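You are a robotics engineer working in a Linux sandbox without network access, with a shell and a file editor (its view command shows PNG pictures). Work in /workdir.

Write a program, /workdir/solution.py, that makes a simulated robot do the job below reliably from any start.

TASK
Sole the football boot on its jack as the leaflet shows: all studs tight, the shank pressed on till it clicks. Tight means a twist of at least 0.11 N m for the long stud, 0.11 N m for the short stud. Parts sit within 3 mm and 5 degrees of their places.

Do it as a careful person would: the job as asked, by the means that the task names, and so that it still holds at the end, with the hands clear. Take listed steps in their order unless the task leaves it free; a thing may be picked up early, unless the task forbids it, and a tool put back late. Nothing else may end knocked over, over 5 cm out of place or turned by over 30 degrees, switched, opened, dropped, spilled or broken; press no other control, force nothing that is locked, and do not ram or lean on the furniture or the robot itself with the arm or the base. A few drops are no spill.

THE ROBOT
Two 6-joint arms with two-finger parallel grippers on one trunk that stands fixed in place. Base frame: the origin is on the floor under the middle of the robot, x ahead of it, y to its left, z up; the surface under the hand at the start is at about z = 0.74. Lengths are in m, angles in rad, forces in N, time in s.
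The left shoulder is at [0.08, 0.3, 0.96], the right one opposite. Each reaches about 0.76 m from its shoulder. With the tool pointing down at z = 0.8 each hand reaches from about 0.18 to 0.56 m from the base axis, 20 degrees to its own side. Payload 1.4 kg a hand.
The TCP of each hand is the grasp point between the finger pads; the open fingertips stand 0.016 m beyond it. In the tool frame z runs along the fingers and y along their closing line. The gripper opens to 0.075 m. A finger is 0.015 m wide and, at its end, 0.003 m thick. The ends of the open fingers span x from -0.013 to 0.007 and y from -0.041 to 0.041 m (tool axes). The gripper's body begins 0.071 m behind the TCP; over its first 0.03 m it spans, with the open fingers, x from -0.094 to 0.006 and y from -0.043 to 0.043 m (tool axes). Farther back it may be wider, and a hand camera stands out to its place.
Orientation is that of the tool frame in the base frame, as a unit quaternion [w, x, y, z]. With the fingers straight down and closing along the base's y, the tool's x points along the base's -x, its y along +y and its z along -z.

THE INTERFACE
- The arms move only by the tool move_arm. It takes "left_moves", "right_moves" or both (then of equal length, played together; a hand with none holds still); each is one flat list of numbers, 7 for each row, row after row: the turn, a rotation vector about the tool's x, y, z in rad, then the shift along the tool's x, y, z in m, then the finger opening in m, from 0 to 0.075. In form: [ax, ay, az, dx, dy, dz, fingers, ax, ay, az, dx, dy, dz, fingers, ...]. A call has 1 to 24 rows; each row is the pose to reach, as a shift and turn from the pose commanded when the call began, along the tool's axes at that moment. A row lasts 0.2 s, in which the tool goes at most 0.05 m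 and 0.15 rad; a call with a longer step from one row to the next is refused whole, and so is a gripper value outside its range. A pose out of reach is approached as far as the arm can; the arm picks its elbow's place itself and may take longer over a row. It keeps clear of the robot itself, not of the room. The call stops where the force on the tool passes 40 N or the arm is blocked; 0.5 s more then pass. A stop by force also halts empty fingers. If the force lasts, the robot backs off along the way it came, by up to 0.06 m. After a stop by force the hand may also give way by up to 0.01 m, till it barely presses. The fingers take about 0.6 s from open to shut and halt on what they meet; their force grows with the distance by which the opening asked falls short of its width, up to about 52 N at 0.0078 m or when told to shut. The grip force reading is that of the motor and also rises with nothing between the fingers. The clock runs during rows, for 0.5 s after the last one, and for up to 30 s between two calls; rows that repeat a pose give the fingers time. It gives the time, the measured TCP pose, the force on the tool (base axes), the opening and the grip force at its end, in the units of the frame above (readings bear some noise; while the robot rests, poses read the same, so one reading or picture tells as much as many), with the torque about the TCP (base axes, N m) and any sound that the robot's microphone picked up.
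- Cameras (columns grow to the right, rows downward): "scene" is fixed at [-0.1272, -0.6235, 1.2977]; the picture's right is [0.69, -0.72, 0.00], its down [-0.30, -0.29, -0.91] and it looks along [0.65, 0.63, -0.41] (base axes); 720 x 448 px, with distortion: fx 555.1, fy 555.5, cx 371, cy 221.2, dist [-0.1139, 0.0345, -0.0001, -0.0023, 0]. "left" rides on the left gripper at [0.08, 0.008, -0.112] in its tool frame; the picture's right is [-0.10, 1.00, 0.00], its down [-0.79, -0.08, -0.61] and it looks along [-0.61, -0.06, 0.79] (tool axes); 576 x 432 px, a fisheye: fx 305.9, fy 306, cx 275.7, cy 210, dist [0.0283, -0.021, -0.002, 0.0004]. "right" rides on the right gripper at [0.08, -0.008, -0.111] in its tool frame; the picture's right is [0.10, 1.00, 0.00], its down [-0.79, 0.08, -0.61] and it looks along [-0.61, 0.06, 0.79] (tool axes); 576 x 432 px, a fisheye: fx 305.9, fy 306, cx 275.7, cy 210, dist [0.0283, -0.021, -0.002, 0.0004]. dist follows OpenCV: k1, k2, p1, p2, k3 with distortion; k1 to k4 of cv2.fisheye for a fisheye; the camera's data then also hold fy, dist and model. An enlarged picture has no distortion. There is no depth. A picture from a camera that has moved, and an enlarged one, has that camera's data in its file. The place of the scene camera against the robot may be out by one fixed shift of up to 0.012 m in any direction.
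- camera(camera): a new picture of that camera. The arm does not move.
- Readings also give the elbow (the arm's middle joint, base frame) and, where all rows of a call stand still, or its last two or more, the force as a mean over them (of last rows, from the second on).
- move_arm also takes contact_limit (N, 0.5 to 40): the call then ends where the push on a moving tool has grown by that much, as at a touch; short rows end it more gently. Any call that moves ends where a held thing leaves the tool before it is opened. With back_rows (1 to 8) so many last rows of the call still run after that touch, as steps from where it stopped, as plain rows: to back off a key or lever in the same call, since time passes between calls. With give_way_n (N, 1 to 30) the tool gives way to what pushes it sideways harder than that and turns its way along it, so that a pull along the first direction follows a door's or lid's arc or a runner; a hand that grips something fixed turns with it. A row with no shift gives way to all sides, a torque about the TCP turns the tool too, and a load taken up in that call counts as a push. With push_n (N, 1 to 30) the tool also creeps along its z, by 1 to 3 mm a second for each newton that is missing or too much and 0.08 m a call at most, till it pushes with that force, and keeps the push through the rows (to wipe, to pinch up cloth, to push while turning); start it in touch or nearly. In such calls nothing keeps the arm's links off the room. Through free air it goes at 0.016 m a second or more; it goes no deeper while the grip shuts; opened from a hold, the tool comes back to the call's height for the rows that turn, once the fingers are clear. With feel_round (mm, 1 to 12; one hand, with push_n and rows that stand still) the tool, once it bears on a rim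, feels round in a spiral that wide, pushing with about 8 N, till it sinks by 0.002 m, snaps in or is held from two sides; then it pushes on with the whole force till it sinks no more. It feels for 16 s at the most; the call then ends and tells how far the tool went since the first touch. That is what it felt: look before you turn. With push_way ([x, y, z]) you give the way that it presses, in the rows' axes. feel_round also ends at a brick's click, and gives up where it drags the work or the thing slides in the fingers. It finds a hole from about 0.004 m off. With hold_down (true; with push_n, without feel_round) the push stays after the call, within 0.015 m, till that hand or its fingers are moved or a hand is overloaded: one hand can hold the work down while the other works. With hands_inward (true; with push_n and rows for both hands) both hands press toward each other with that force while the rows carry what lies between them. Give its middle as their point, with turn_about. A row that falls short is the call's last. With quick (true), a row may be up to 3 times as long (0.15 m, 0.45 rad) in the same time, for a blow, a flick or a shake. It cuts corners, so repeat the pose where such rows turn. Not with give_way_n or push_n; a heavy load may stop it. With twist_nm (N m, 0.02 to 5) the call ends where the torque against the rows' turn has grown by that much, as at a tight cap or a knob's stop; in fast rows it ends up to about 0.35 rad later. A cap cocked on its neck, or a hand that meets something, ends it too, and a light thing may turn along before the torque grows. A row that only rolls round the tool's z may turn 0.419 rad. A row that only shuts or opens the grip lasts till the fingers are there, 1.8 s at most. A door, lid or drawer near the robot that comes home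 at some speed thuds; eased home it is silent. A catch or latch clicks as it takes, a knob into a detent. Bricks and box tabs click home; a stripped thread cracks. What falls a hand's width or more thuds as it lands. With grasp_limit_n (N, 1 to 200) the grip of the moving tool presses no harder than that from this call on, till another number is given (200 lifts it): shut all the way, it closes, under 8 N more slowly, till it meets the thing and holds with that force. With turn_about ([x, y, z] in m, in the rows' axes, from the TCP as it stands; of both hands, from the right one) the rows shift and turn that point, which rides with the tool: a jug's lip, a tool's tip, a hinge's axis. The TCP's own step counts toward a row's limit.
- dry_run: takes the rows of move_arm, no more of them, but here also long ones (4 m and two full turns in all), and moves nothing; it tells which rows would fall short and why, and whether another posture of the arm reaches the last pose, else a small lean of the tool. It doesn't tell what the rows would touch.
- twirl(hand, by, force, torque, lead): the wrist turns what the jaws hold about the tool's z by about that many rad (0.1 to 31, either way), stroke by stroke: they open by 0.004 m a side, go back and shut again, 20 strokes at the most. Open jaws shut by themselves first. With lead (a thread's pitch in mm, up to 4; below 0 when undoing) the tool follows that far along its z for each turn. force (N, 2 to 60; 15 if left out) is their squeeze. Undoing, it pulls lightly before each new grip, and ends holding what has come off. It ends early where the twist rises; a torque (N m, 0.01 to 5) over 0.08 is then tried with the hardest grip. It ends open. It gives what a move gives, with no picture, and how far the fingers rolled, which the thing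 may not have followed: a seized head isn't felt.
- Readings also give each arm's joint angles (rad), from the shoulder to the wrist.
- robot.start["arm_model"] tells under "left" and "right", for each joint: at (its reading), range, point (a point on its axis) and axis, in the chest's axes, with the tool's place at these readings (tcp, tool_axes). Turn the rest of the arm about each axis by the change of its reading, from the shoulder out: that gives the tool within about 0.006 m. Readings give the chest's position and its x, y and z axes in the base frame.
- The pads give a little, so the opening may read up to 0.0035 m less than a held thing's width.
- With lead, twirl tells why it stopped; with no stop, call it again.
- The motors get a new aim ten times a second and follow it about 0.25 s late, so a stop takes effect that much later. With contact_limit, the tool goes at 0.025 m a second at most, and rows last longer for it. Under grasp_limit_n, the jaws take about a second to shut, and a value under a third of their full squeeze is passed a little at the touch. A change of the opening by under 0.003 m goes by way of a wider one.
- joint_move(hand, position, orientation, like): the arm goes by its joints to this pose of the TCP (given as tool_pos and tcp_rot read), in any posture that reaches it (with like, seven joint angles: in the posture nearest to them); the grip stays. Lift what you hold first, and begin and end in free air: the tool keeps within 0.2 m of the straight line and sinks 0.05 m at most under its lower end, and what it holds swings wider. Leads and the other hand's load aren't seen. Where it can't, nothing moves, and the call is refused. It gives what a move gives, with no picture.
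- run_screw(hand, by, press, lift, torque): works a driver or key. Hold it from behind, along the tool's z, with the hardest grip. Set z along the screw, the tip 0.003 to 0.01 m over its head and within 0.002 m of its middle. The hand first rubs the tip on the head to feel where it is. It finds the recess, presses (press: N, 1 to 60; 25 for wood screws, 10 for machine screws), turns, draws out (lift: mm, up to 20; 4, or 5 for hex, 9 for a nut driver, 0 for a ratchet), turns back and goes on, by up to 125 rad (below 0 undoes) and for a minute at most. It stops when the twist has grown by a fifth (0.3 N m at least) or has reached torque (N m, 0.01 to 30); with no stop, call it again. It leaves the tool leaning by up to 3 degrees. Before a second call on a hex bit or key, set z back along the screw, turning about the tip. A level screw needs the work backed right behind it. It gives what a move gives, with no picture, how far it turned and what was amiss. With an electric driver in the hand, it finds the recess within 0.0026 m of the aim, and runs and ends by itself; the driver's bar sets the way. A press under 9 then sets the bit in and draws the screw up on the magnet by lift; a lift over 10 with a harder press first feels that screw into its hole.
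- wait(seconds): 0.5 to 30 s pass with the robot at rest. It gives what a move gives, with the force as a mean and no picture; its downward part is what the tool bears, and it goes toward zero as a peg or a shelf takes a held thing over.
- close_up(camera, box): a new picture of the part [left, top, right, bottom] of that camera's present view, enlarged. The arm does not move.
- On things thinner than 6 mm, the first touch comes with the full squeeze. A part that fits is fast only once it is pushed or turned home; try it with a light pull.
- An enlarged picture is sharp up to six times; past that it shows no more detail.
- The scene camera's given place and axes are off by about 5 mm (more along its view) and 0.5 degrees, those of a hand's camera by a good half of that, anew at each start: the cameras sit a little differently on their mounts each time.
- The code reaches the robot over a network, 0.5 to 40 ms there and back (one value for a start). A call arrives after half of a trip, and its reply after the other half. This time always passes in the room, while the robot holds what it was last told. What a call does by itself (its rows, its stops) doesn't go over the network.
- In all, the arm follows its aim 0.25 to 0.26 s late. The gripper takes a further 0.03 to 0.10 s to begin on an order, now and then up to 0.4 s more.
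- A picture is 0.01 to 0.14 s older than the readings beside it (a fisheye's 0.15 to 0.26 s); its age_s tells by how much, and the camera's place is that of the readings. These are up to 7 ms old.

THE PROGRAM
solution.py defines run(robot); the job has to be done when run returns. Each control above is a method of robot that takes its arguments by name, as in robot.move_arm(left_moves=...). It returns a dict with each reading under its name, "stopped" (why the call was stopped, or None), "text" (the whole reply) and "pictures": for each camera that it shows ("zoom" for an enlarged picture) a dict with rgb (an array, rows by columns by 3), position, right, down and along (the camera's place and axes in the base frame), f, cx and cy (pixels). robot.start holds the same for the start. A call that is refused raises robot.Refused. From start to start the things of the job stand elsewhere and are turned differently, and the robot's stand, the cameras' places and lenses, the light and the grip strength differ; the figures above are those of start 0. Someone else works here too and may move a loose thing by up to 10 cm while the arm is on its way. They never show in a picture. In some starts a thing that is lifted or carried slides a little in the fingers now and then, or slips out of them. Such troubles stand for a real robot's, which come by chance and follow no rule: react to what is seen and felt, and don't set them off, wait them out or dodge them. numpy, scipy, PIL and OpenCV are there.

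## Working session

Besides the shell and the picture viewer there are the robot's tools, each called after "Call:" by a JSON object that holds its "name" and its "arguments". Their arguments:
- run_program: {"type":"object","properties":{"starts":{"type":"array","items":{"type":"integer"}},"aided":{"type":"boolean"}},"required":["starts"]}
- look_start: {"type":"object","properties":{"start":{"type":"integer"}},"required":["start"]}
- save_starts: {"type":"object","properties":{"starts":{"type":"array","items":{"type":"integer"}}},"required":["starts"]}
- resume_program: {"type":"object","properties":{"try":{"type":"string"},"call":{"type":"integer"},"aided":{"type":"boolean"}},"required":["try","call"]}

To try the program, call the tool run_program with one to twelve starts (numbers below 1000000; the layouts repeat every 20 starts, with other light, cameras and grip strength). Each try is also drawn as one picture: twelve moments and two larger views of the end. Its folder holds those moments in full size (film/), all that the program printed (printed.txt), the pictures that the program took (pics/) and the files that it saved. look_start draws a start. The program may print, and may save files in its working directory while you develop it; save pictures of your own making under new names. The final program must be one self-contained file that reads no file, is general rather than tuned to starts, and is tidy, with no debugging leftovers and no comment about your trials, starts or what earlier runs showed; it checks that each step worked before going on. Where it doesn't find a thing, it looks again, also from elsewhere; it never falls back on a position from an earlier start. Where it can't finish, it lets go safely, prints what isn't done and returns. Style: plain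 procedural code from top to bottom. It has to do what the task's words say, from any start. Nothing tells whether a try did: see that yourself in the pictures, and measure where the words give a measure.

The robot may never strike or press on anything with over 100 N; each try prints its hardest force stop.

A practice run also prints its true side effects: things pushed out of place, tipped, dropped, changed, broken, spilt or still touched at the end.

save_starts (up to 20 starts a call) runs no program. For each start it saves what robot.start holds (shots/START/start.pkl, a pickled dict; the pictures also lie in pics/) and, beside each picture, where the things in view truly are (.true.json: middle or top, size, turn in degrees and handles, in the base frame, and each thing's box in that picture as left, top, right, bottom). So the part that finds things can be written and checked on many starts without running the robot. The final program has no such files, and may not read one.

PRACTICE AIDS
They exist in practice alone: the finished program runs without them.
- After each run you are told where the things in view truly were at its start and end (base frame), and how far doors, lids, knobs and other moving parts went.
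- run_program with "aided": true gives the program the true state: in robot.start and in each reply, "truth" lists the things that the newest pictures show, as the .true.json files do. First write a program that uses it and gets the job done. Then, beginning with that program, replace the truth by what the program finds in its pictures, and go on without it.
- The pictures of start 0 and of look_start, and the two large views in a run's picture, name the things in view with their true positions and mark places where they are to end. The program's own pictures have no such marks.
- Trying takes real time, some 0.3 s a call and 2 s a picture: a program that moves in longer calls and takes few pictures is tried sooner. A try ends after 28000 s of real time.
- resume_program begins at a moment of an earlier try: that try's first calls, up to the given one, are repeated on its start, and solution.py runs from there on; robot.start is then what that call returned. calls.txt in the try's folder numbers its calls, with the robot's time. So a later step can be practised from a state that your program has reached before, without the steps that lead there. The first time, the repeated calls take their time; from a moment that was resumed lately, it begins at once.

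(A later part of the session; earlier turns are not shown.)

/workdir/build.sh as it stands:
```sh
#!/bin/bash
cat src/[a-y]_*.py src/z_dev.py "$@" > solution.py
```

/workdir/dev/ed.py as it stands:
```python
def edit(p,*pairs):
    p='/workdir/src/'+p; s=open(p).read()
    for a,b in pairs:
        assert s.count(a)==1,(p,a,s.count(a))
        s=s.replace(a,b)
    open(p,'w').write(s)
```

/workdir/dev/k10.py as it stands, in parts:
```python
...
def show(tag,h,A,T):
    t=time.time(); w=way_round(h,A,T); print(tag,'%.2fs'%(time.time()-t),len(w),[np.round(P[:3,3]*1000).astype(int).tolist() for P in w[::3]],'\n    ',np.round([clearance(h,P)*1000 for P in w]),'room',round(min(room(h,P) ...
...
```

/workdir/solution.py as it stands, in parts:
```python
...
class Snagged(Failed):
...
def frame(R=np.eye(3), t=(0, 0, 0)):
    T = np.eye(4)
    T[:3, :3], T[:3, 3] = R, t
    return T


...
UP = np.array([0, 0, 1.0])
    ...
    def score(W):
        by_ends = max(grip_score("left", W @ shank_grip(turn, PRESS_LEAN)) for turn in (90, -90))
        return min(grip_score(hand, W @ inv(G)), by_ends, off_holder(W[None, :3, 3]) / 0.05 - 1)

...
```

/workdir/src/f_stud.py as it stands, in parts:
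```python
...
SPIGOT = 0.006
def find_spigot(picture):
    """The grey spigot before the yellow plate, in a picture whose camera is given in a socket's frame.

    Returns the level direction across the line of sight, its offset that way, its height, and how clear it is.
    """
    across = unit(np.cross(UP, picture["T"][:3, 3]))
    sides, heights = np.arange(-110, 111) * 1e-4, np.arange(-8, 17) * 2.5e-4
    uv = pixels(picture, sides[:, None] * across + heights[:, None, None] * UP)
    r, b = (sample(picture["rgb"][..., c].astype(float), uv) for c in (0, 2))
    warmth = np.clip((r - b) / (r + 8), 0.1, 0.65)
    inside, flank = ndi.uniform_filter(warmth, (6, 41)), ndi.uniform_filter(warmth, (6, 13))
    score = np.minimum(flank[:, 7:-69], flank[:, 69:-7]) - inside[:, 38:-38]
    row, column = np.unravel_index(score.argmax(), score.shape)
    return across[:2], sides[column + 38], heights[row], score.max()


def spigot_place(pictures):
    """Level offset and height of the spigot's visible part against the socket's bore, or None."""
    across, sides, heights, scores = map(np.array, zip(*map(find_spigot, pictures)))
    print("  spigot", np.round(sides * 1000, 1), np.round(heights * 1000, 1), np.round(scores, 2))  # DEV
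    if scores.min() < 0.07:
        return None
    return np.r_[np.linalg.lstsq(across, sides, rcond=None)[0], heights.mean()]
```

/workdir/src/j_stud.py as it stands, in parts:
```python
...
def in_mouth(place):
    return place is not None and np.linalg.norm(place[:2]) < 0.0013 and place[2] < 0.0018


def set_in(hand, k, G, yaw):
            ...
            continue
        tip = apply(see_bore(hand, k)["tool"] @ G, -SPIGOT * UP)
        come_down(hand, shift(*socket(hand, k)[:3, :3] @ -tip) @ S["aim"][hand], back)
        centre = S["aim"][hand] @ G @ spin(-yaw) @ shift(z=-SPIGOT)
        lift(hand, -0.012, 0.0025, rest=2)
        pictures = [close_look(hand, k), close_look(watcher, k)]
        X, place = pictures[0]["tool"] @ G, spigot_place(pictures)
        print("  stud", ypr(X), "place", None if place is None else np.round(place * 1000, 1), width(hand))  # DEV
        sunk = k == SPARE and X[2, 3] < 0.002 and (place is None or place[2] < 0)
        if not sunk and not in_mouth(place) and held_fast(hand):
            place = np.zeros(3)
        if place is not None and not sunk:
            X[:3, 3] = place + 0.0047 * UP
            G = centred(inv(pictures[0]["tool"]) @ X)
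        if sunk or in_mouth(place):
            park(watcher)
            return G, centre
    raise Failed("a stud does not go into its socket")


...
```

```bash
cd /workdir/dev; cat > e_.py <<'EOF'
from ed import edit
edit('f_stud.py',
('''    """The grey spigot before the yellow plate, in a picture whose camera is given in a socket's frame.

    Returns the level direction across the line of sight, its offset that way, its height, and how clear it is.
''','''    """The grey spigot before the bright yellow plate, in a picture whose camera is given in a socket's frame.

    Returns the level direction across the line of sight, its offset that way, and how clear it is.
'''),
('np.arange(-8, 17) * 2.5e-4','np.arange(-8, 9) * 2.5e-4'),
('warmth = np.clip((r - b) / (r + 8), 0.1, 0.65)','warmth = np.clip((r - b) / (r + 8), 0.1, 0.65) + 0.25 * np.log(r + 10)'),
('''    row, column = np.unravel_index(score.argmax(), score.shape)
    return across[:2], sides[column + 38], heights[row], score.max()''','''    return across[:2], sides[score.max(0).argmax() + 38], score.max()'''),
('''    """Level offset and height of the spigot's visible part against the socket's bore, or None."""
    across, sides, heights, scores = map(np.array, zip(*map(find_spigot, pictures)))
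    print("  spigot", np.round(sides * 1000, 1), np.round(heights * 1000, 1), np.round(scores, 2))  # DEV
    if scores.min() < 0.07:
        return None
    return np.r_[np.linalg.lstsq(across, sides, rcond=None)[0], heights.mean()]''',
'''    """Level offset of the spigot against the socket's bore, or None if it does not show."""
    across, sides, scores = map(np.array, zip(*map(find_spigot, pictures)))
    print("  spigot", np.round(sides * 1000, 1), np.round(scores, 2))  # DEV
    return np.linalg.lstsq(across, sides, rcond=None)[0] if scores.min() > 0.11 else None'''))
edit('j_stud.py',
('np.linalg.norm(place[:2]) < 0.0013 and place[2] < 0.0018','np.linalg.norm(place) < 0.0015'),
('X[2, 3] < 0.002 and (place is None or place[2] < 0)','X[2, 3] < 0.002 and place is None'),
('''            place = np.zeros(3)
        if place is not None and not sunk:
            X[:3, 3] = place + 0.0047 * UP''','''            place = np.zeros(2)
        if place is not None:
            X[:3, 3] = *place, SPIGOT - 0.001'''))
EOF
python e_.py; cd ..; ./build.sh; python -c "import ast;ast.parse(open('solution.py').read())"; grep -h "  stud\|spigot" runs/038*52/printed.txt runs/039*93/printed.txt | head -40
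```

```text
  spigot [-1.3 -5.6] [2.8 0. ] [0.21 0.17]
  stud [4.1 4.9 4.8] yaw 39.2 tilt [-1.5 -0.9] place [3.5 4.8 1.4] 0.0158
  spigot [ 0.1 -0.4] [-0.5  3.3] [0.25 0.38]
  stud [1.6 0.8 4. ] yaw 38.6 tilt [-0.6 -0.5] place [0.4 0.2 1.4] 0.0158
  spigot [ 0.2 -0.7] [-0.2  0. ] [0.28 0.26]
  stud [-1.3 -0.5  5. ] yaw 10.2 tilt [-0.4  0.2] place [-0.8 -0.3 -0.1] 0.0154
  spigot [0.7 0.4] [1.5 0.2] [0.29 0.19]
  stud [ 0.6 -0.4  4.4] yaw 12.0 tilt [-1.2  0.1] place [ 0.2 -0.7  0.9] 0.0158
  spigot [-4.6 -1.1] [-1.   1.2] [0.  0.4]
  stud [ 1.7  0.7 -0.6] yaw 37.4 tilt [-0.1 -0.3] place None 0.0157
  spigot [0.3 0.1] [0.2 0.2] [0.34 0.25]
  stud [-1.3 -0.7  5.1] yaw 10.5 tilt [-0.3 -0.1] place [ 0.  -0.3  0.2] 0.0159
  spigot [0.1 0.3] [1.5 0.5] [0.24 0.24]
  stud [ 2.4 -0.1  4.3] yaw -0.7 tilt [-0.9  0.2] place [ 0.3 -0.1  1. ] 0.0157
  spigot [ 0.1 -0.2] [0.  1.5] [0.26 0.26]
  stud [0.8 1.1 3.9] yaw 62.8 tilt [-0.4 -0.3] place [0.2 0.1 0.8] 0.016
  spigot [ 0.2 -0.3] [0.2 1.2] [0.26 0.34]
  stud [1.7 2.  3.5] yaw 55.4 tilt [-0.5 -1. ] place [0.3 0.1 0.8] 0.0157
  spigot [ 4.1 -4.1] [1.5 2.8] [0.34 0.25]
  stud [6.  1.8 4.2] yaw 57.7 tilt [-1.1 -1. ] place [4.9 0.5 2.1] 0.0159
  spigot [ 0.  -0.3] [0.2 1.2] [0.26 0.33]
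  stud [ 0.1 -0.1  6.5] yaw 56.8 tilt [-0.  -0.3] place [0.2 0.3 0.8] 0.0158
```

```bash
cd /workdir; rm -rf old/src_h; cp -r src old/src_h
```

```text
(no output)
```

Call:
{"name": "run_program", "arguments": {"starts": [100,101,102,103,104,105,106,107,108,109,110,111]}}

```text
start 100: the program ran to its end; ended at 1215 s after 613 calls; force stops 0; side effects: none; picture: runs/040_start100/film.png
truly, at the start (base frame, m): sole plate middle [0.556, 0.372, 0.761], turned 24.0 degrees; long stud middle [0.414, -0.147, 0.76], turned -93.0 degrees; long stud middle [0.461, -0.2, 0.76], turned -93.0 degrees; short stud middle [0.417, -0.097, 0.758], turned -93.0 degrees; short stud middle [0.411, -0.197, 0.758], turned -93.0 degrees; short stud middle [0.467, -0.1, 0.758], turned -93.0 degrees; short stud middle [0.464, -0.15, 0.758], turned -93.0 degrees; shank middle [0.595, -0.109, 0.744], turned -58.0 degrees; stud holder middle [0.439, -0.149, 0.747], turned -93.0 degrees; plate rest middle [0.552, 0.373, 0.747], turned 24.0 degrees; football boot middle [0.538, 0.087, 0.833], turned -90.0 degrees; leaflet middle [0.788, -0.168, 0.873], turned -91.0 degrees
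truly, at the end (base frame, m): sole plate middle [0.536, 0.087, 0.909], turned -90.0 degrees; long stud middle [0.561, 0.184, 0.915], turned -69.0 degrees; long stud middle [0.521, 0.185, 0.915], turned -73.0 degrees; short stud middle [0.566, 0.052, 0.913], turned -93.0 degrees; short stud middle [0.508, -0.003, 0.913], turned -68.0 degrees; short stud middle [0.556, -0.003, 0.913], turned -124.0 degrees; short stud middle [0.51, 0.053, 0.913], turned -64.0 degrees; shank middle [0.544, 0.117, 0.913], turned -90.0 degrees; plate rest middle [0.55, 0.372, 0.747], turned 24.0 degrees; stud holder middle [0.431, -0.144, 0.747], turned -94.0 degrees; football boot middle [0.537, 0.086, 0.833], turned -91.0 degrees
nded pose is now the measured one
a part has slipped out of the right hand
 locate shank_outline [ 453.9 -103.8  762. ] yaw 119.6 tilt [0.7 1.7] 0.75 1.0 0.0018206084128496083
 shank right [ 453.9 -103.8  762. ] yaw 119.6 tilt [0.7 1.7] [(-90, 0, 30), (-90, 0, 35), (-90, 0, 42), (-90, 0, 48)]
   miss [ -24.4  -19.   -37.2  -16.4   27.  -110.5]
   miss [  0.5   0.4  -7.3 -10.   13.    1.3]
   miss [-0.4  1.1 -0.1  2.5 -2.4  0.8]
   miss [ -1.1   0.3   1.1  -2.2  -1.9 -10.2]
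   miss [ 0.8 -0.5 -1.1  3.6  2.1 10.9]
  down [-0.3 -0.6  1.3  3.6  2.1 10.9]
  on closing [ 0.5 -0.9  0.1] [-0.3   0.02 -0.13] 0.0687
== checkpoint shankright call 570 t 1152.6 real 2670
 spot [380. 120. 748.] yaw -75.0 tilt [0. 0.] 0.8596590074074811
 locate shank_outline [380.2 130.  750.2] yaw 104.4 tilt [-1.4 -1.3] 0.89 1.0 0.0018458298022239249
 shank left [380.2 130.  750.2] yaw 104.4 tilt [-1.4 -1.3] [(-90, 0, 30), (180, 10, 30), (180, 10, 35), (180, 10, 42)]
   miss [  1.2  -2.  -31.3  -2.4  18.8  21.7]
   miss [  0.1   1.   -4.9 -17.4  11.9 -11.3]
   miss [ 0.1 -0.4 -0.3  5.1  1.8  4.9]
  down [0.3 0.  0.9 6.1 4.4 7.2]
  on closing [-0.1  0.2  0.3] [-0.17 -0.09  0.05] 0.0689
== checkpoint shankleft call 591 t 1185.0 real 2722
  shank [-0.9 -7.6 43.8] yaw 0.6 tilt [ 0.2 -0.7] 0.91 in hand [-0.1  0.   1.4] [ 0.24  0.34 -0.  ]
   miss [  8.   -0.2 -33.4  -3.9  11.6 -10.4]
  shank [-6.   2.6 11.5] yaw 0.4 tilt [0.7 0.8] 0.94 in hand [-0.1 -0.1  1.5] [0.08 0.37 0.06]
   miss [ -2.7  -5.9  -1.3 -11.  -13.2  -7.2]
  shank [ 0.7  0.3 12.4] yaw -0.4 tilt [-0.3  0.2] 0.9 in hand [-0.2 -0.2  1.6] [ 0.06  0.22 -0.18]
   miss [-0.3  0.8 -2.   2.6 -3.2  4.8]
  shank [ 0.6 -0.4 12. ] yaw -0.4 tilt [-0.5 -0.1] 0.9 in hand [-0.2 -0.1  1.5] [ 0.11  0.13 -0.36]
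   miss [ 0.4  0.6 -1.7  6.4  0.5  4.2]
  shank [-0.6  1.4 11.4] yaw -0.1 tilt [0.2 0. ] 0.9 in hand [-0.2 -0.1  1.5] [ 0.11  0.15 -0.32]
   miss [-1.3 -0.5 -1.1 -2.8 -0.6  1.4]
  shank [ 0.3 -0.4 10.9] yaw -0.1 tilt [0.  0.3] 0.9 in hand [-0.2 -0.3  1.6] [-0.06  0.14 -0.34]
   miss [ 0.3  0.3 -0.5 -0.6 -1.6  0.9]
== checkpoint pegs call 604 t 1202.5 real 2765
l t=1206.7 err [-3.8  0.7  6.7] lag [ -7  23 -15  -5 -18  -6] F [2.8, -0.2, 1.8] T [-0.07, 0.24, 0.01] w 0.0689 51.8 heard: snap
  pressed 2 True
  pegs [np.float64(1.0), np.float64(1.0), np.float64(0.0), np.float64(0.0), np.float64(0.0)]
== checkpoint doneshank call 611 t 1209.5 real 2785
The plate lies on the boot, all studs are tight, and the shank has clicked on.
real time 2791

start 101: the program ran to its end; ended at 1187 s after 592 calls; force stops 0; side effects: none; picture: runs/040_start101/film.png
truly, at the start (base frame, m): sole plate middle [0.463, 0.355, 0.761], turned 0.0 degrees; long stud middle [0.485, -0.196, 0.76], turned -88.0 degrees; long stud middle [0.537, -0.244, 0.76], turned -88.0 degrees; short stud middle [0.483, -0.146, 0.758], turned -88.0 degrees; short stud middle [0.487, -0.246, 0.758], turned -88.0 degrees; short stud middle [0.533, -0.144, 0.758], turned -88.0 degrees; short stud middle [0.535, -0.194, 0.758], turned -88.0 degrees; shank middle [0.63, -0.087, 0.744], turned -96.0 degrees; plate rest middle [0.46, 0.358, 0.747], turned 0.0 degrees; stud holder middle [0.51, -0.195, 0.747], turned -88.0 degrees; football boot middle [0.538, 0.087, 0.833], turned -90.0 degrees; leaflet middle [0.803, -0.137, 0.873], turned -82.0 degrees
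truly, at the end (base frame, m): sole plate middle [0.537, 0.087, 0.909], turned -90.0 degrees; long stud middle [0.561, 0.184, 0.915], turned -79.0 degrees; long stud middle [0.521, 0.185, 0.915], turned -59.0 degrees; short stud middle [0.566, 0.052, 0.913], turned -106.0 degrees; short stud middle [0.556, -0.004, 0.913], turned -65.0 degrees; short stud middle [0.508, -0.003, 0.913], turned -134.0 degrees; short stud middle [0.51, 0.053, 0.913], turned -82.0 degrees; shank middle [0.545, 0.117, 0.913], turned -90.0 degrees; plate rest middle [0.46, 0.358, 0.747], turned 0.0 degrees; stud holder middle [0.502, -0.194, 0.747], turned -88.0 degrees; football boot middle [0.537, 0.086, 0.833], turned -91.0 degrees
8
   end 88 [ 0.6 -1.  -0.9  0.1  1.6 -1.8] drift 1.0 elbow 0.855
   end 88 [-0.   1.5  1.9  2.7 -4.4  2.5] drift 0.8 elbow 0.857
 twists [0.1, 0.05, 0.09, 0.09, 0.09, 0.08, 0.09, 0.08, 0.07, 0.04, 0.07, 0.08, 0.09, 0.06, 0.03, 0.04, 0.08, 0.08, 0.07, 0.47, 0.33] turned 2184 range 88 -20 48.3
== checkpoint home5 call 536 t 1102.5 real 2641
== checkpoint doneshortstuds call 536 t 1102.5 real 2641
 locate shank_outline [632.9 -91.4 748.7] yaw 80.6 tilt [0.2 0.5] 0.81 1.0 0.003046689605577609
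 shank right [632.9 -91.4 748.7] yaw 80.6 tilt [0.2 0.5] [(0, -20, 42), (0, -30, 42), (0, -10, 48), (0, -40, 42)]
   miss [ -3.5   1.9 -42.2   3.   17.2  10.9]
   miss [  0.7   0.6 -11.8   6.1  -6.7   5.5]
   miss [ 0.3  0.7 -0.6  7.1 -0.2  8.5]
  on closing [6.  2.7 2.4] [ 1.77  1.29 -9.88] 0.0207
== checkpoint shankright call 547 t 1118.3 real 2676
 spot [380. 120. 748.] yaw 30.0 tilt [0. 0.] 1
 locate shank_outline [383.3 132.7 740.6] yaw 34.3 tilt [ 0.7 -0.5] 0.88 0.97 0.0018866124016168415
 shank left [383.3 132.7 740.6] yaw 34.3 tilt [ 0.7 -0.5] [(-90, 0, 30), (0, -20, 30), (0, -20, 35), (-90, 0, 35)]
   miss [  1.1  -3.6 -29.9  17.   44.7   0.5]
   miss [ 4.1 -0.4 -2.6  4.8  2.4 -8.8]
   miss [ 0.7  0.  -3.5  3.  -6.2  8.7]
   miss [-1.6  1.3 -2.8  1.1  1.6 -3.3]
   miss [ 0.8 -1.1 -0.8 -0.2 -0.5  1.4]
   miss [-0.1 -0.1 -0.6  4.6  1.9  4.9]
  down [-0.2 -0.6  1.  -5.1 -0.7  0.5]
  on closing [ 0.4 -1.1 -0. ] [-0.01  0.16 -0.34] 0.0688
== checkpoint shankleft call 574 t 1161.8 real 2759
  shank [ 4.4 -1.  29. ] yaw -1.4 tilt [-0.7  1. ] 0.94 in hand [-0.2  1.1  1.5] [ 0.22 -0.37 -0.55]
   miss [  0.    4.5 -18.7  13.6 -16.8  23.5]
  shank [-5.8  0.6 10.8] yaw 0.1 tilt [0.1 0.4] 0.93 in hand [-0.2  1.1  1.4] [ 0.09 -0.62 -1.  ]
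   miss [-0.6 -5.7 -0.6 -4.  -6.6 -6.3]
  shank [-0.1  0.4 15.7] yaw -0.3 tilt [-0.4 -0.3] 0.93 in hand [-0.3  1.2  1.4] [ 0.29 -0.66 -1.12]
   miss [-0.5  0.  -5.4  6.3  3.8  2.5]
  shank [-0.3 -0.2 10.6] yaw -0.0 tilt [-0.1  0.3] 0.94 in hand [-0.3  1.1  1.4] [ 0.15 -0.64 -1.05]
   miss [ 0.2 -0.3 -0.4  1.3 -5.8  0.1]
== checkpoint pegs call 583 t 1174.2 real 2792
l t=1178.4 err [0.2 0.7 5.5] lag [  2  -2  25 -25   3   1] F [2.9, -1.7, 4.2] T [0.05, 0.27, -0.03] w 0.0688 58.5 heard: snap
  pressed 2 True
  pegs [np.float64(1.0), np.float64(1.0), np.float64(0.0), np.float64(0.0), np.float64(0.0)]
== checkpoint doneshank call 590 t 1181.5 real 2816
The plate lies on the boot, all studs are tight, and the shank has clicked on.
real time 2821

start 102: the program ran to its end; ended at 1173 s after 589 calls; force stops 0; side effects: none; picture: runs/040_start102/film.png
truly, at the start (base frame, m): sole plate middle [0.423, 0.385, 0.761], turned -29.0 degrees; long stud middle [0.432, -0.207, 0.76], turned -91.0 degrees; long stud middle [0.481, -0.257, 0.76], turned -91.0 degrees; short stud middle [0.433, -0.157, 0.758], turned -91.0 degrees; short stud middle [0.431, -0.257, 0.758], turned -91.0 degrees; short stud middle [0.483, -0.157, 0.758], turned -91.0 degrees; short stud middle [0.482, -0.207, 0.758], turned -91.0 degrees; shank middle [0.608, -0.208, 0.744], turned -82.0 degrees; plate rest middle [0.421, 0.389, 0.747], turned -29.0 degrees; stud holder middle [0.457, -0.207, 0.747], turned -91.0 degrees; football boot middle [0.538, 0.087, 0.833], turned -90.0 degrees; leaflet middle [0.777, -0.173, 0.873], turned -79.0 degrees
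truly, at the end (base frame, m): sole plate middle [0.537, 0.086, 0.909], turned -91.0 degrees; long stud middle [0.561, 0.185, 0.915], turned -65.0 degrees; long stud middle [0.521, 0.185, 0.915], turned -34.0 degrees; short stud middle [0.566, 0.053, 0.913], turned -85.0 degrees; short stud middle [0.508, -0.003, 0.913], turned -56.0 degrees; short stud middle [0.51, 0.053, 0.913], turned -109.0 degrees; short stud middle [0.556, -0.003, 0.913], turned -63.0 degrees; shank middle [0.546, 0.116, 0.913], turned -91.0 degrees; plate rest middle [0.421, 0.389, 0.747], turned -29.0 degrees; stud holder middle [0.449, -0.204, 0.747], turned -91.0 degrees; football boot middle [0.537, 0.087, 0.833], turned -91.0 degrees
0.08, 0.0, 0.06, 0.46, 0.47] turned 2184 range 87 -21 43.7
== checkpoint home5 call 524 t 1076.6 real 2448
== checkpoint doneshortstuds call 524 t 1076.6 real 2448
 locate shank_outline [ 603.5 -206.5  743.7] yaw 93.8 tilt [ 0.2 -0.9] 0.86 1.0 0.0012730445248335257
 shank right [ 603.5 -206.5  743.7] yaw 93.8 tilt [ 0.2 -0.9] [(-90, 0, 30), (-90, 0, 35), (-90, 0, 42), (0, -40, 30)]
   miss [  7.2  -1.3 -30.6  32.3  19.3  25.6]
   miss [-2.  -2.9 -3.8  8.9 -0.6 21. ]
   miss [ -1.3   0.4   0.   -8.3   5.8 -10.9]
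   miss [-1.2  0.4 -0.1 -0.4  2.1  3.9]
   miss [ 0.4 -0.8  3.2  1.3 -1.9  0.2]
   miss [ 2.8  0.   0.4  7.7 -5.5  5.7]
   miss [-1.   0.5 -0.4 -8.   3.5 -4.2]
  down [-0.6  0.9  1.5 -8.   3.5 -4.2]
  on closing [-0.7 -0.3 -0.1] [-0.26 -0.3   0.31] 0.0686
== checkpoint shankright call 544 t 1105.0 real 2507
 spot [380. 120. 748.] yaw -75.0 tilt [0. 0.] 0.859267999859415
 locate shank_outline [380.4 108.9 752.7] yaw 108.1 tilt [-0.6  1. ] 0.87 1.0 0.0021643782510973987
 shank left [380.4 108.9 752.7] yaw 108.1 tilt [-0.6  1. ] [(-90, 0, 30), (180, 0, 30), (180, 0, 35), (180, 0, 42)]
   miss [  0.9   2.1 -33.6 -27.3   1.7  -4.4]
   miss [-0.7  5.5 -5.7  3.3 11.9 -5.9]
   miss [-0.1  1.2 -4.1  0.6 -0.   0.2]
   miss [ 1.7  0.2 -0.9 -0.3  0.9 12.2]
   miss [-0.2 -1.2  0.9  2.5 -0.4  4.5]
   miss [ 0.2  0.1  0.1 -0.4 -0.1 -3. ]
  down [-0.3  0.4  1.1  1.   0.2 -0.6]
  on closing [-0.4  0.   0.1] [-0.09  0.05 -0.08] 0.0687
== checkpoint shankleft call 571 t 1147.4 real 2586
  shank [ 6.9 -4.4 49.2] yaw -1.2 tilt [ 0.  -0.2] 0.94 in hand [-0.3 -0.3  1.5] [ 0.46 -0.1  -0.44]
   miss [  5.2   5.1 -39.1  -0.9   4.   21. ]
  shank [ 0.3 -1.5  7.2] yaw -0.3 tilt [-0.1  1.1] 0.92 in hand [-0.2 -0.6  1.6] [ 0.38 -0.13 -0.53]
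   miss [  1.1   0.4   3.1   1.9 -19.1   5.1]
  shank [ 1.6  0.8 10.6] yaw 0.0 tilt [-0.1 -0. ] 0.94 in hand [-0.2 -0.4  1.5] [ 0.4  -0.19 -0.62]
   miss [-0.8  1.5 -0.3  1.3  0.1 -2.4]
  shank [-0.  -0.5  9.4] yaw -0.0 tilt [ 0.  -0.1] 0.93 in hand [-0.2 -0.4  1.5] [ 0.34 -0.16 -0.59]
   miss [ 0.5  0.   0.9 -0.5  2.1  0.5]
== checkpoint pegs call 580 t 1159.0 real 2619
l t=1163.2 err [-0.9 -2.5  5.8] lag [-3  8  7 -9  5 -6] F [2.6, -2.7, 2.2] T [0.25, 0.22, 0.09] w 0.0687 57.1 heard: snap
  pressed 2 True
  pegs [np.float64(1.0), np.float64(1.0), np.float64(0.0), np.float64(0.0), np.float64(0.0)]
== checkpoint doneshank call 587 t 1166.6 real 2639
The plate lies on the boot, all studs are tight, and the shank has clicked on.
real time 2645

start 103: the program ran to its end; ended at 1126 s after 566 calls; force stops 0; side effects: none; picture: runs/040_start103/film.png
truly, at the start (base frame, m): sole plate middle [0.421, 0.362, 0.761], turned -30.0 degrees; long stud middle [0.397, -0.163, 0.76], turned -87.0 degrees; long stud middle [0.45, -0.21, 0.76], turned -87.0 degrees; short stud middle [0.395, -0.113, 0.758], turned -87.0 degrees; short stud middle [0.4, -0.213, 0.758], turned -87.0 degrees; short stud middle [0.445, -0.11, 0.758], turned -87.0 degrees; short stud middle [0.447, -0.16, 0.758], turned -87.0 degrees; shank middle [0.525, -0.128, 0.744], turned -51.0 degrees; plate rest middle [0.42, 0.366, 0.747], turned -30.0 degrees; stud holder middle [0.422, -0.161, 0.747], turned -87.0 degrees; football boot middle [0.538, 0.087, 0.833], turned -90.0 degrees; leaflet middle [0.808, -0.155, 0.873], turned -92.0 degrees
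truly, at the end (base frame, m): sole plate middle [0.536, 0.087, 0.909], turned -91.0 degrees; long stud middle [0.561, 0.184, 0.915], turned -66.0 degrees; long stud middle [0.521, 0.185, 0.915], turned -69.0 degrees; short stud middle [0.566, 0.052, 0.913], turned -93.0 degrees; short stud middle [0.508, -0.003, 0.913], turned -64.0 degrees; short stud middle [0.51, 0.053, 0.913], turned -96.0 degrees; short stud middle [0.556, -0.004, 0.913], turned -67.0 degrees; shank middle [0.544, 0.117, 0.913], turned -91.0 degrees; plate rest middle [0.392, 0.385, 0.747], turned -33.0 degrees; stud holder middle [0.415, -0.156, 0.747], turned -88.0 degrees; football boot middle [0.537, 0.086, 0.833], turned -91.0 degrees
drift 0.0 elbow 0.92
   end 88 [-0.2  0.2  1.8 -1.2  2.5  4.1] drift 0.5 elbow 0.88
   end 88 [-0.1 -0.   0.2 -3.3 -3.4 -5.2] drift 0.4 elbow 0.853
   end 88 [ 0.4  0.   0.7  0.1  0.3 -0.1] drift 0.6 elbow 0.883
   end 88 [-1.5 -0.  -1.2 -3.1  3.9  0.5] drift 0.5 elbow 0.857
   end 88 [-0.5 -0.6 -0.7  0.1 -1.8 -2.5] drift 1.3 elbow 0.859
 twists [0.09, 0.1, 0.04, 0.05, 0.09, 0.07, 0.08, 0.09, 0.0, 0.06, 0.07, 0.01, 0.08, 0.03, 0.07, 0.06, 0.06, 0.08, 0.09, 0.29, 0.6] turned 2184 range 88 -20 58.4
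== checkpoint home5 call 518 t 1054.6 real 2403
== checkpoint doneshortstuds call 518 t 1054.6 real 2403
 locate shank_outline [ 526.2 -124.9  750.2] yaw 125.1 tilt [ 0.5 -0.3] 0.85 0.93 0.0009902418800767968
 shank right [ 526.2 -124.9  750.2] yaw 125.1 tilt [ 0.5 -0.3] [(-90, 0, 42), (-90, 0, 48), (180, 40, 30), (180, 40, 35)]
   miss [ -3.8   2.  -33.6  26.6  27.3  44.9]
   miss [-0.3  0.3 -4.5 -0.7  0.7 -8.4]
   miss [-0.8  0.1 -0.2  2.7  4.2  7.2]
  down [ 0.3 -0.7  0.9  3.3  4.4  5.4]
  on closing [ 0.7 -0.8  0.3] [-0.75  0.01 -0.29] 0.0689
== checkpoint shankright call 530 t 1071.7 real 2430
 spot [380. 180. 748.] yaw -75.0 tilt [0. 0.] 1
 locate shank_outline [386.4 180.2 745.1] yaw 105.4 tilt [ 0. -2.] 0.89 0.96 0.00216788673881461
 shank left [386.4 180.2 745.1] yaw 105.4 tilt [ 0. -2.] [(-90, 0, 30), (180, 20, 30), (180, 10, 30), (180, 20, 35)]
   miss [ -1.9  -4.  -30.1  15.8  18.4  16.2]
   miss [ -0.6  -0.9  -2.8 -11.    1.7  -4.6]
   miss [-0.1 -0.3 -0.6 -4.1  1.9 -2.7]
  down [ 0.4  0.1  0.9 -4.4  3.9 -2.6]
  on closing [ 0.   0.3 -0.4] [-0.22 -0.01 -0.27] 0.0685
== checkpoint shankleft call 550 t 1103.5 real 2482
  shank [ 2.6  1.  40.4] yaw 1.2 tilt [-0.4 -1.2] 0.93 in hand [-0.1 -0.   0.8] [0.1  0.09 0.14]
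   miss [ -0.8   3.9 -29.9   7.4  20.9 -19.6]
  shank [-2.3  0.2 11.1] yaw -0.4 tilt [0.6 0.7] 0.93 in hand [-0.  -0.2  0.9] [0.09 0.09 0.14]
   miss [ -0.5  -2.2  -0.9 -10.7 -12.1   5.8]
  shank [ 0.6  0.  11. ] yaw 0.0 tilt [-0.1 -0.1] 0.92 in hand [-0.  -0.2  0.8] [0.1  0.12 0.17]
   miss [ 0.   0.6 -0.7  2.   2.  -0.1]
== checkpoint pegs call 557 t 1112.2 real 2505
l t=1116.5 err [0.3 0.1 3.7] lag [ -2  -1  16 -14  -5   5] F [2.8, -2.0, 3.7] T [0.26, 0.29, 0.02] w 0.0685 57.7 heard: snap
  pressed 2 True
  pegs [np.float64(1.0), np.float64(1.0), np.float64(0.0), np.float64(0.0), np.float64(0.0)]
== checkpoint doneshank call 564 t 1120.2 real 2528
The plate lies on the boot, all studs are tight, and the shank has clicked on.
real time 2535

start 104: the program ran to its end; ended at 1261 s after 611 calls; force stops 0; side effects: none; picture: runs/040_start104/film.png
truly, at the start (base frame, m): sole plate middle [0.598, 0.353, 0.761], turned -11.0 degrees; long stud middle [0.387, -0.209, 0.76], turned -56.0 degrees; long stud middle [0.456, -0.223, 0.76], turned -56.0 degrees; short stud middle [0.358, -0.168, 0.758], turned -56.0 degrees; short stud middle [0.415, -0.251, 0.758], turned -56.0 degrees; short stud middle [0.4, -0.14, 0.758], turned -56.0 degrees; short stud middle [0.428, -0.181, 0.758], turned -56.0 degrees; shank middle [0.604, -0.187, 0.744], turned -96.0 degrees; stud holder middle [0.407, -0.195, 0.747], turned -56.0 degrees; football boot middle [0.538, 0.087, 0.833], turned -90.0 degrees; plate rest middle [0.595, 0.356, 0.747], turned -11.0 degrees; leaflet middle [0.797, -0.197, 0.873], turned -76.0 degrees
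truly, at the end (base frame, m): sole plate middle [0.538, 0.086, 0.909], turned -91.0 degrees; long stud middle [0.56, 0.184, 0.915], turned -22.0 degrees; long stud middle [0.521, 0.185, 0.915], turned -10.0 degrees; short stud middle [0.508, -0.003, 0.913], turned -43.0 degrees; short stud middle [0.556, -0.004, 0.913], turned -27.0 degrees; short stud middle [0.566, 0.052, 0.913], turned -53.0 degrees; short stud middle [0.511, 0.053, 0.913], turned -30.0 degrees; shank middle [0.546, 0.116, 0.913], turned -90.0 degrees; stud holder middle [0.401, -0.192, 0.747], turned -56.0 degrees; football boot middle [0.537, 0.086, 0.833], turned -91.0 degrees; plate rest middle [0.595, 0.356, 0.747], turned -11.0 degrees
 0.24] turned 2184 range 87 -21 50.5
== checkpoint home5 call 550 t 1169.1 real 2706
== checkpoint doneshortstuds call 550 t 1169.1 real 2706
 locate shank_outline [ 604.2 -186.5  746.6] yaw 83.8 tilt [0.7 0.5] 0.83 0.98 0.0015131107635748021
 shank right [ 604.2 -186.5  746.6] yaw 83.8 tilt [0.7 0.5] [(-90, 0, 30), (-90, 0, 35), (0, -30, 30), (0, -30, 35)]
   miss [ -1.2  -3.2 -29.2  15.6  12.3  11.7]
   miss [ -0.8   3.5  -7.2 -11.3   0.6  14.8]
   miss [ 2.2  0.2  1.3  2.8  1.2 -0.5]
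   miss [-0.8  0.9 -0.6 -0.2  1.1 -2.6]
   miss [ 0.7  1.1 -0.3 -8.1  0.8 -5.3]
   miss [-0.5 -0.2 -1.1 -0.6  0.5 -6. ]
  down [ 0.3 -1.4  1.8  0.3 -1.5 -9.9]
  on closing [ 1.5 -0.3 -0.2] [ 0.01 -0.21  0.16] 0.0687
== checkpoint shankright call 568 t 1194.4 real 2754
 spot [380. 120. 748.] yaw -75.0 tilt [0. 0.] 0.8584854255989939
 locate shank_outline [384.3 105.3 758.2] yaw 107.2 tilt [-1.6  1.5] 0.84 0.99 0.002143995625328275
 shank left [384.3 105.3 758.2] yaw 107.2 tilt [-1.6  1.5] [(-90, 0, 30), (180, 0, 30), (180, 0, 35), (180, 0, 42)]
   miss [ -2.6   0.4 -34.8 -43.7 -23.9 -14.8]
   miss [ -2.4   3.7  -5.8  -5.5  10.6 -10.5]
   miss [-1.6  0.8 -4.8 10.1  3.9  4.8]
   miss [ 0.5  0.5 -0.2 -3.5  1.5  0.3]
  down [-0.3  0.5  0.9 -3.8  3.9  0.1]
  on closing [-0.4 -0.2  0. ] [-0.41  0.01 -0.21] 0.0686
== checkpoint shankleft call 591 t 1232.0 real 2813
  shank [ 6.3 -7.1 51.9] yaw -0.4 tilt [-0.2 -0.2] 0.91 in hand [-0.2 -0.3  1.3] [ 0.18 -0.08 -0.04]
   miss [  9.3   3.8 -41.5   2.4   4.2   6.9]
  shank [ 1.5  2.5 16.1] yaw -0.3 tilt [-0.4  0.7] 0.91 in hand [-0.2 -0.5  1.4] [ 0.13 -0.02  0.09]
   miss [ -2.4   1.1  -6.    7.  -11.6   7.4]
  shank [0.9 1.4 9.2] yaw 0.1 tilt [-0.  -0.2] 0.9 in hand [-0.2 -0.5  1.4] [0.05 0.   0.09]
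   miss [-1.4  1.   1.   0.9  4.1 -1.1]
  shank [ 1.5 -1.4 10.2] yaw -0.6 tilt [-0.5 -2.9] 0.83 in hand [-0.3 -1.3  2.2] [ 3.33 -0.55 -0.64]
   miss [ 0.6  1.6  0.8 -0.2 -5.  -1.1]
  shank [-0.4 -0.  10.4] yaw 0.0 tilt [-0.1 -0. ] 0.88 in hand [-0.2 -0.5  1.4] [ 0.12 -0.16 -0.16]
   miss [ 0.1 -0.4 -0.1  1.2  0.4 -0.4]
== checkpoint pegs call 602 t 1247.4 real 2850
l t=1251.7 err [-0.7 -3.5 10.8] lag [ -4  12  20 -21   6  -4] F [1.2, -2.0, 4.4] T [0.32, 0.3, 0.11] w 0.0686 50.9 heard: snap
  pressed 2 True
  pegs [np.float64(1.0), np.float64(1.0), np.float64(0.0), np.float64(0.0), np.float64(0.0)]
== checkpoint doneshank call 609 t 1254.5 real 2871
The plate lies on the boot, all studs are tight, and the shank has clicked on.
real time 2876

start 105: the program ran to its end; ended at 1195 s after 614 calls; force stops 0; side effects: none; picture: runs/040_start105/film.png
truly, at the start (base frame, m): sole plate middle [0.529, 0.346, 0.761], turned 13.0 degrees; long stud middle [0.453, -0.208, 0.76], turned -86.0 degrees; long stud middle [0.506, -0.254, 0.76], turned -86.0 degrees; short stud middle [0.449, -0.158, 0.758], turned -86.0 degrees; short stud middle [0.456, -0.258, 0.758], turned -86.0 degrees; short stud middle [0.499, -0.155, 0.758], turned -86.0 degrees; short stud middle [0.503, -0.205, 0.758], turned -86.0 degrees; shank middle [0.589, -0.135, 0.744], turned -62.0 degrees; stud holder middle [0.478, -0.206, 0.747], turned -86.0 degrees; plate rest middle [0.525, 0.348, 0.747], turned 13.0 degrees; football boot middle [0.538, 0.087, 0.833], turned -90.0 degrees; leaflet middle [0.757, -0.232, 0.873], turned -92.0 degrees
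truly, at the end (base frame, m): sole plate middle [0.535, 0.086, 0.909], turned -91.0 degrees; long stud middle [0.561, 0.184, 0.915], turned -62.0 degrees; long stud middle [0.521, 0.185, 0.915], turned -57.0 degrees; short stud middle [0.566, 0.052, 0.913], turned -87.0 degrees; short stud middle [0.508, -0.003, 0.913], turned -57.0 degrees; short stud middle [0.556, -0.004, 0.913], turned -123.0 degrees; short stud middle [0.51, 0.053, 0.913], turned -85.0 degrees; shank middle [0.544, 0.116, 0.913], turned -90.0 degrees; plate rest middle [0.525, 0.348, 0.747], turned 13.0 degrees; stud holder middle [0.469, -0.203, 0.747], turned -87.0 degrees; football boot middle [0.537, 0.086, 0.833], turned -91.0 degrees; leaflet middle [0.757, -0.232, 0.873], turned -92.0 degrees
.07, 0.47, 0.1, 0.32] turned 2232 range 88 -20 38.6
== checkpoint home5 call 558 t 1111.5 real 2685
== checkpoint doneshortstuds call 558 t 1111.5 real 2685
 locate shank_outline [ 588.9 -134.2  747.8] yaw 113.9 tilt [ 0.1 -0.7] 0.83 0.97 0.0012480233843118256
 shank right [ 588.9 -134.2  747.8] yaw 113.9 tilt [ 0.1 -0.7] [(-90, 0, 30), (-90, 0, 35), (-90, 0, 42), (0, -40, 30)]
   miss [ -2.6   0.3 -35.5  28.6  27.   39.9]
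   miss [  1.4  -2.1  -2.2   6.4   8.  -10.6]
   miss [-0.7  0.   0.4 -2.4  1.8 -4.2]
  down [-0.1  0.6  1.3  0.5 -2.  -3.6]
  on closing [-0.4 -0.1  0.2] [-0.34  0.18  0.06] 0.0688
== checkpoint shankright call 570 t 1128.6 real 2722
 spot [380. 120. 748.] yaw -75.0 tilt [0. 0.] 0.8606333643356109
 locate shank_outline [384.3 104.  756.9] yaw 107.9 tilt [-0.9  0.3] 0.85 0.99 0.002189534823733675
 shank left [384.3 104.  756.9] yaw 107.9 tilt [-0.9  0.3] [(-90, 0, 30), (180, 0, 30), (180, 0, 35), (180, 0, 42)]
   miss [ -0.6  -1.3 -34.5 -27.9  -6.8   1. ]
   miss [ -3.3   2.1  -6.9  -6.1  19.3 -13. ]
   miss [-0.8 -0.1 -0.4  0.2  3.6  8.3]
  down [-1.1  0.6  0.1 -0.1  5.5  8.3]
  on closing [-0.9 -0.2  0.2] [-0.18 -0.04  0.28] 0.0688
== checkpoint shankleft call 591 t 1163.0 real 2781
  shank [ 6.1 -6.1 53.8] yaw 0.0 tilt [-0.2 -1.7] 0.92 in hand [-0.3 -1.   0.7] [ 0.24 -0.26 -0.02]
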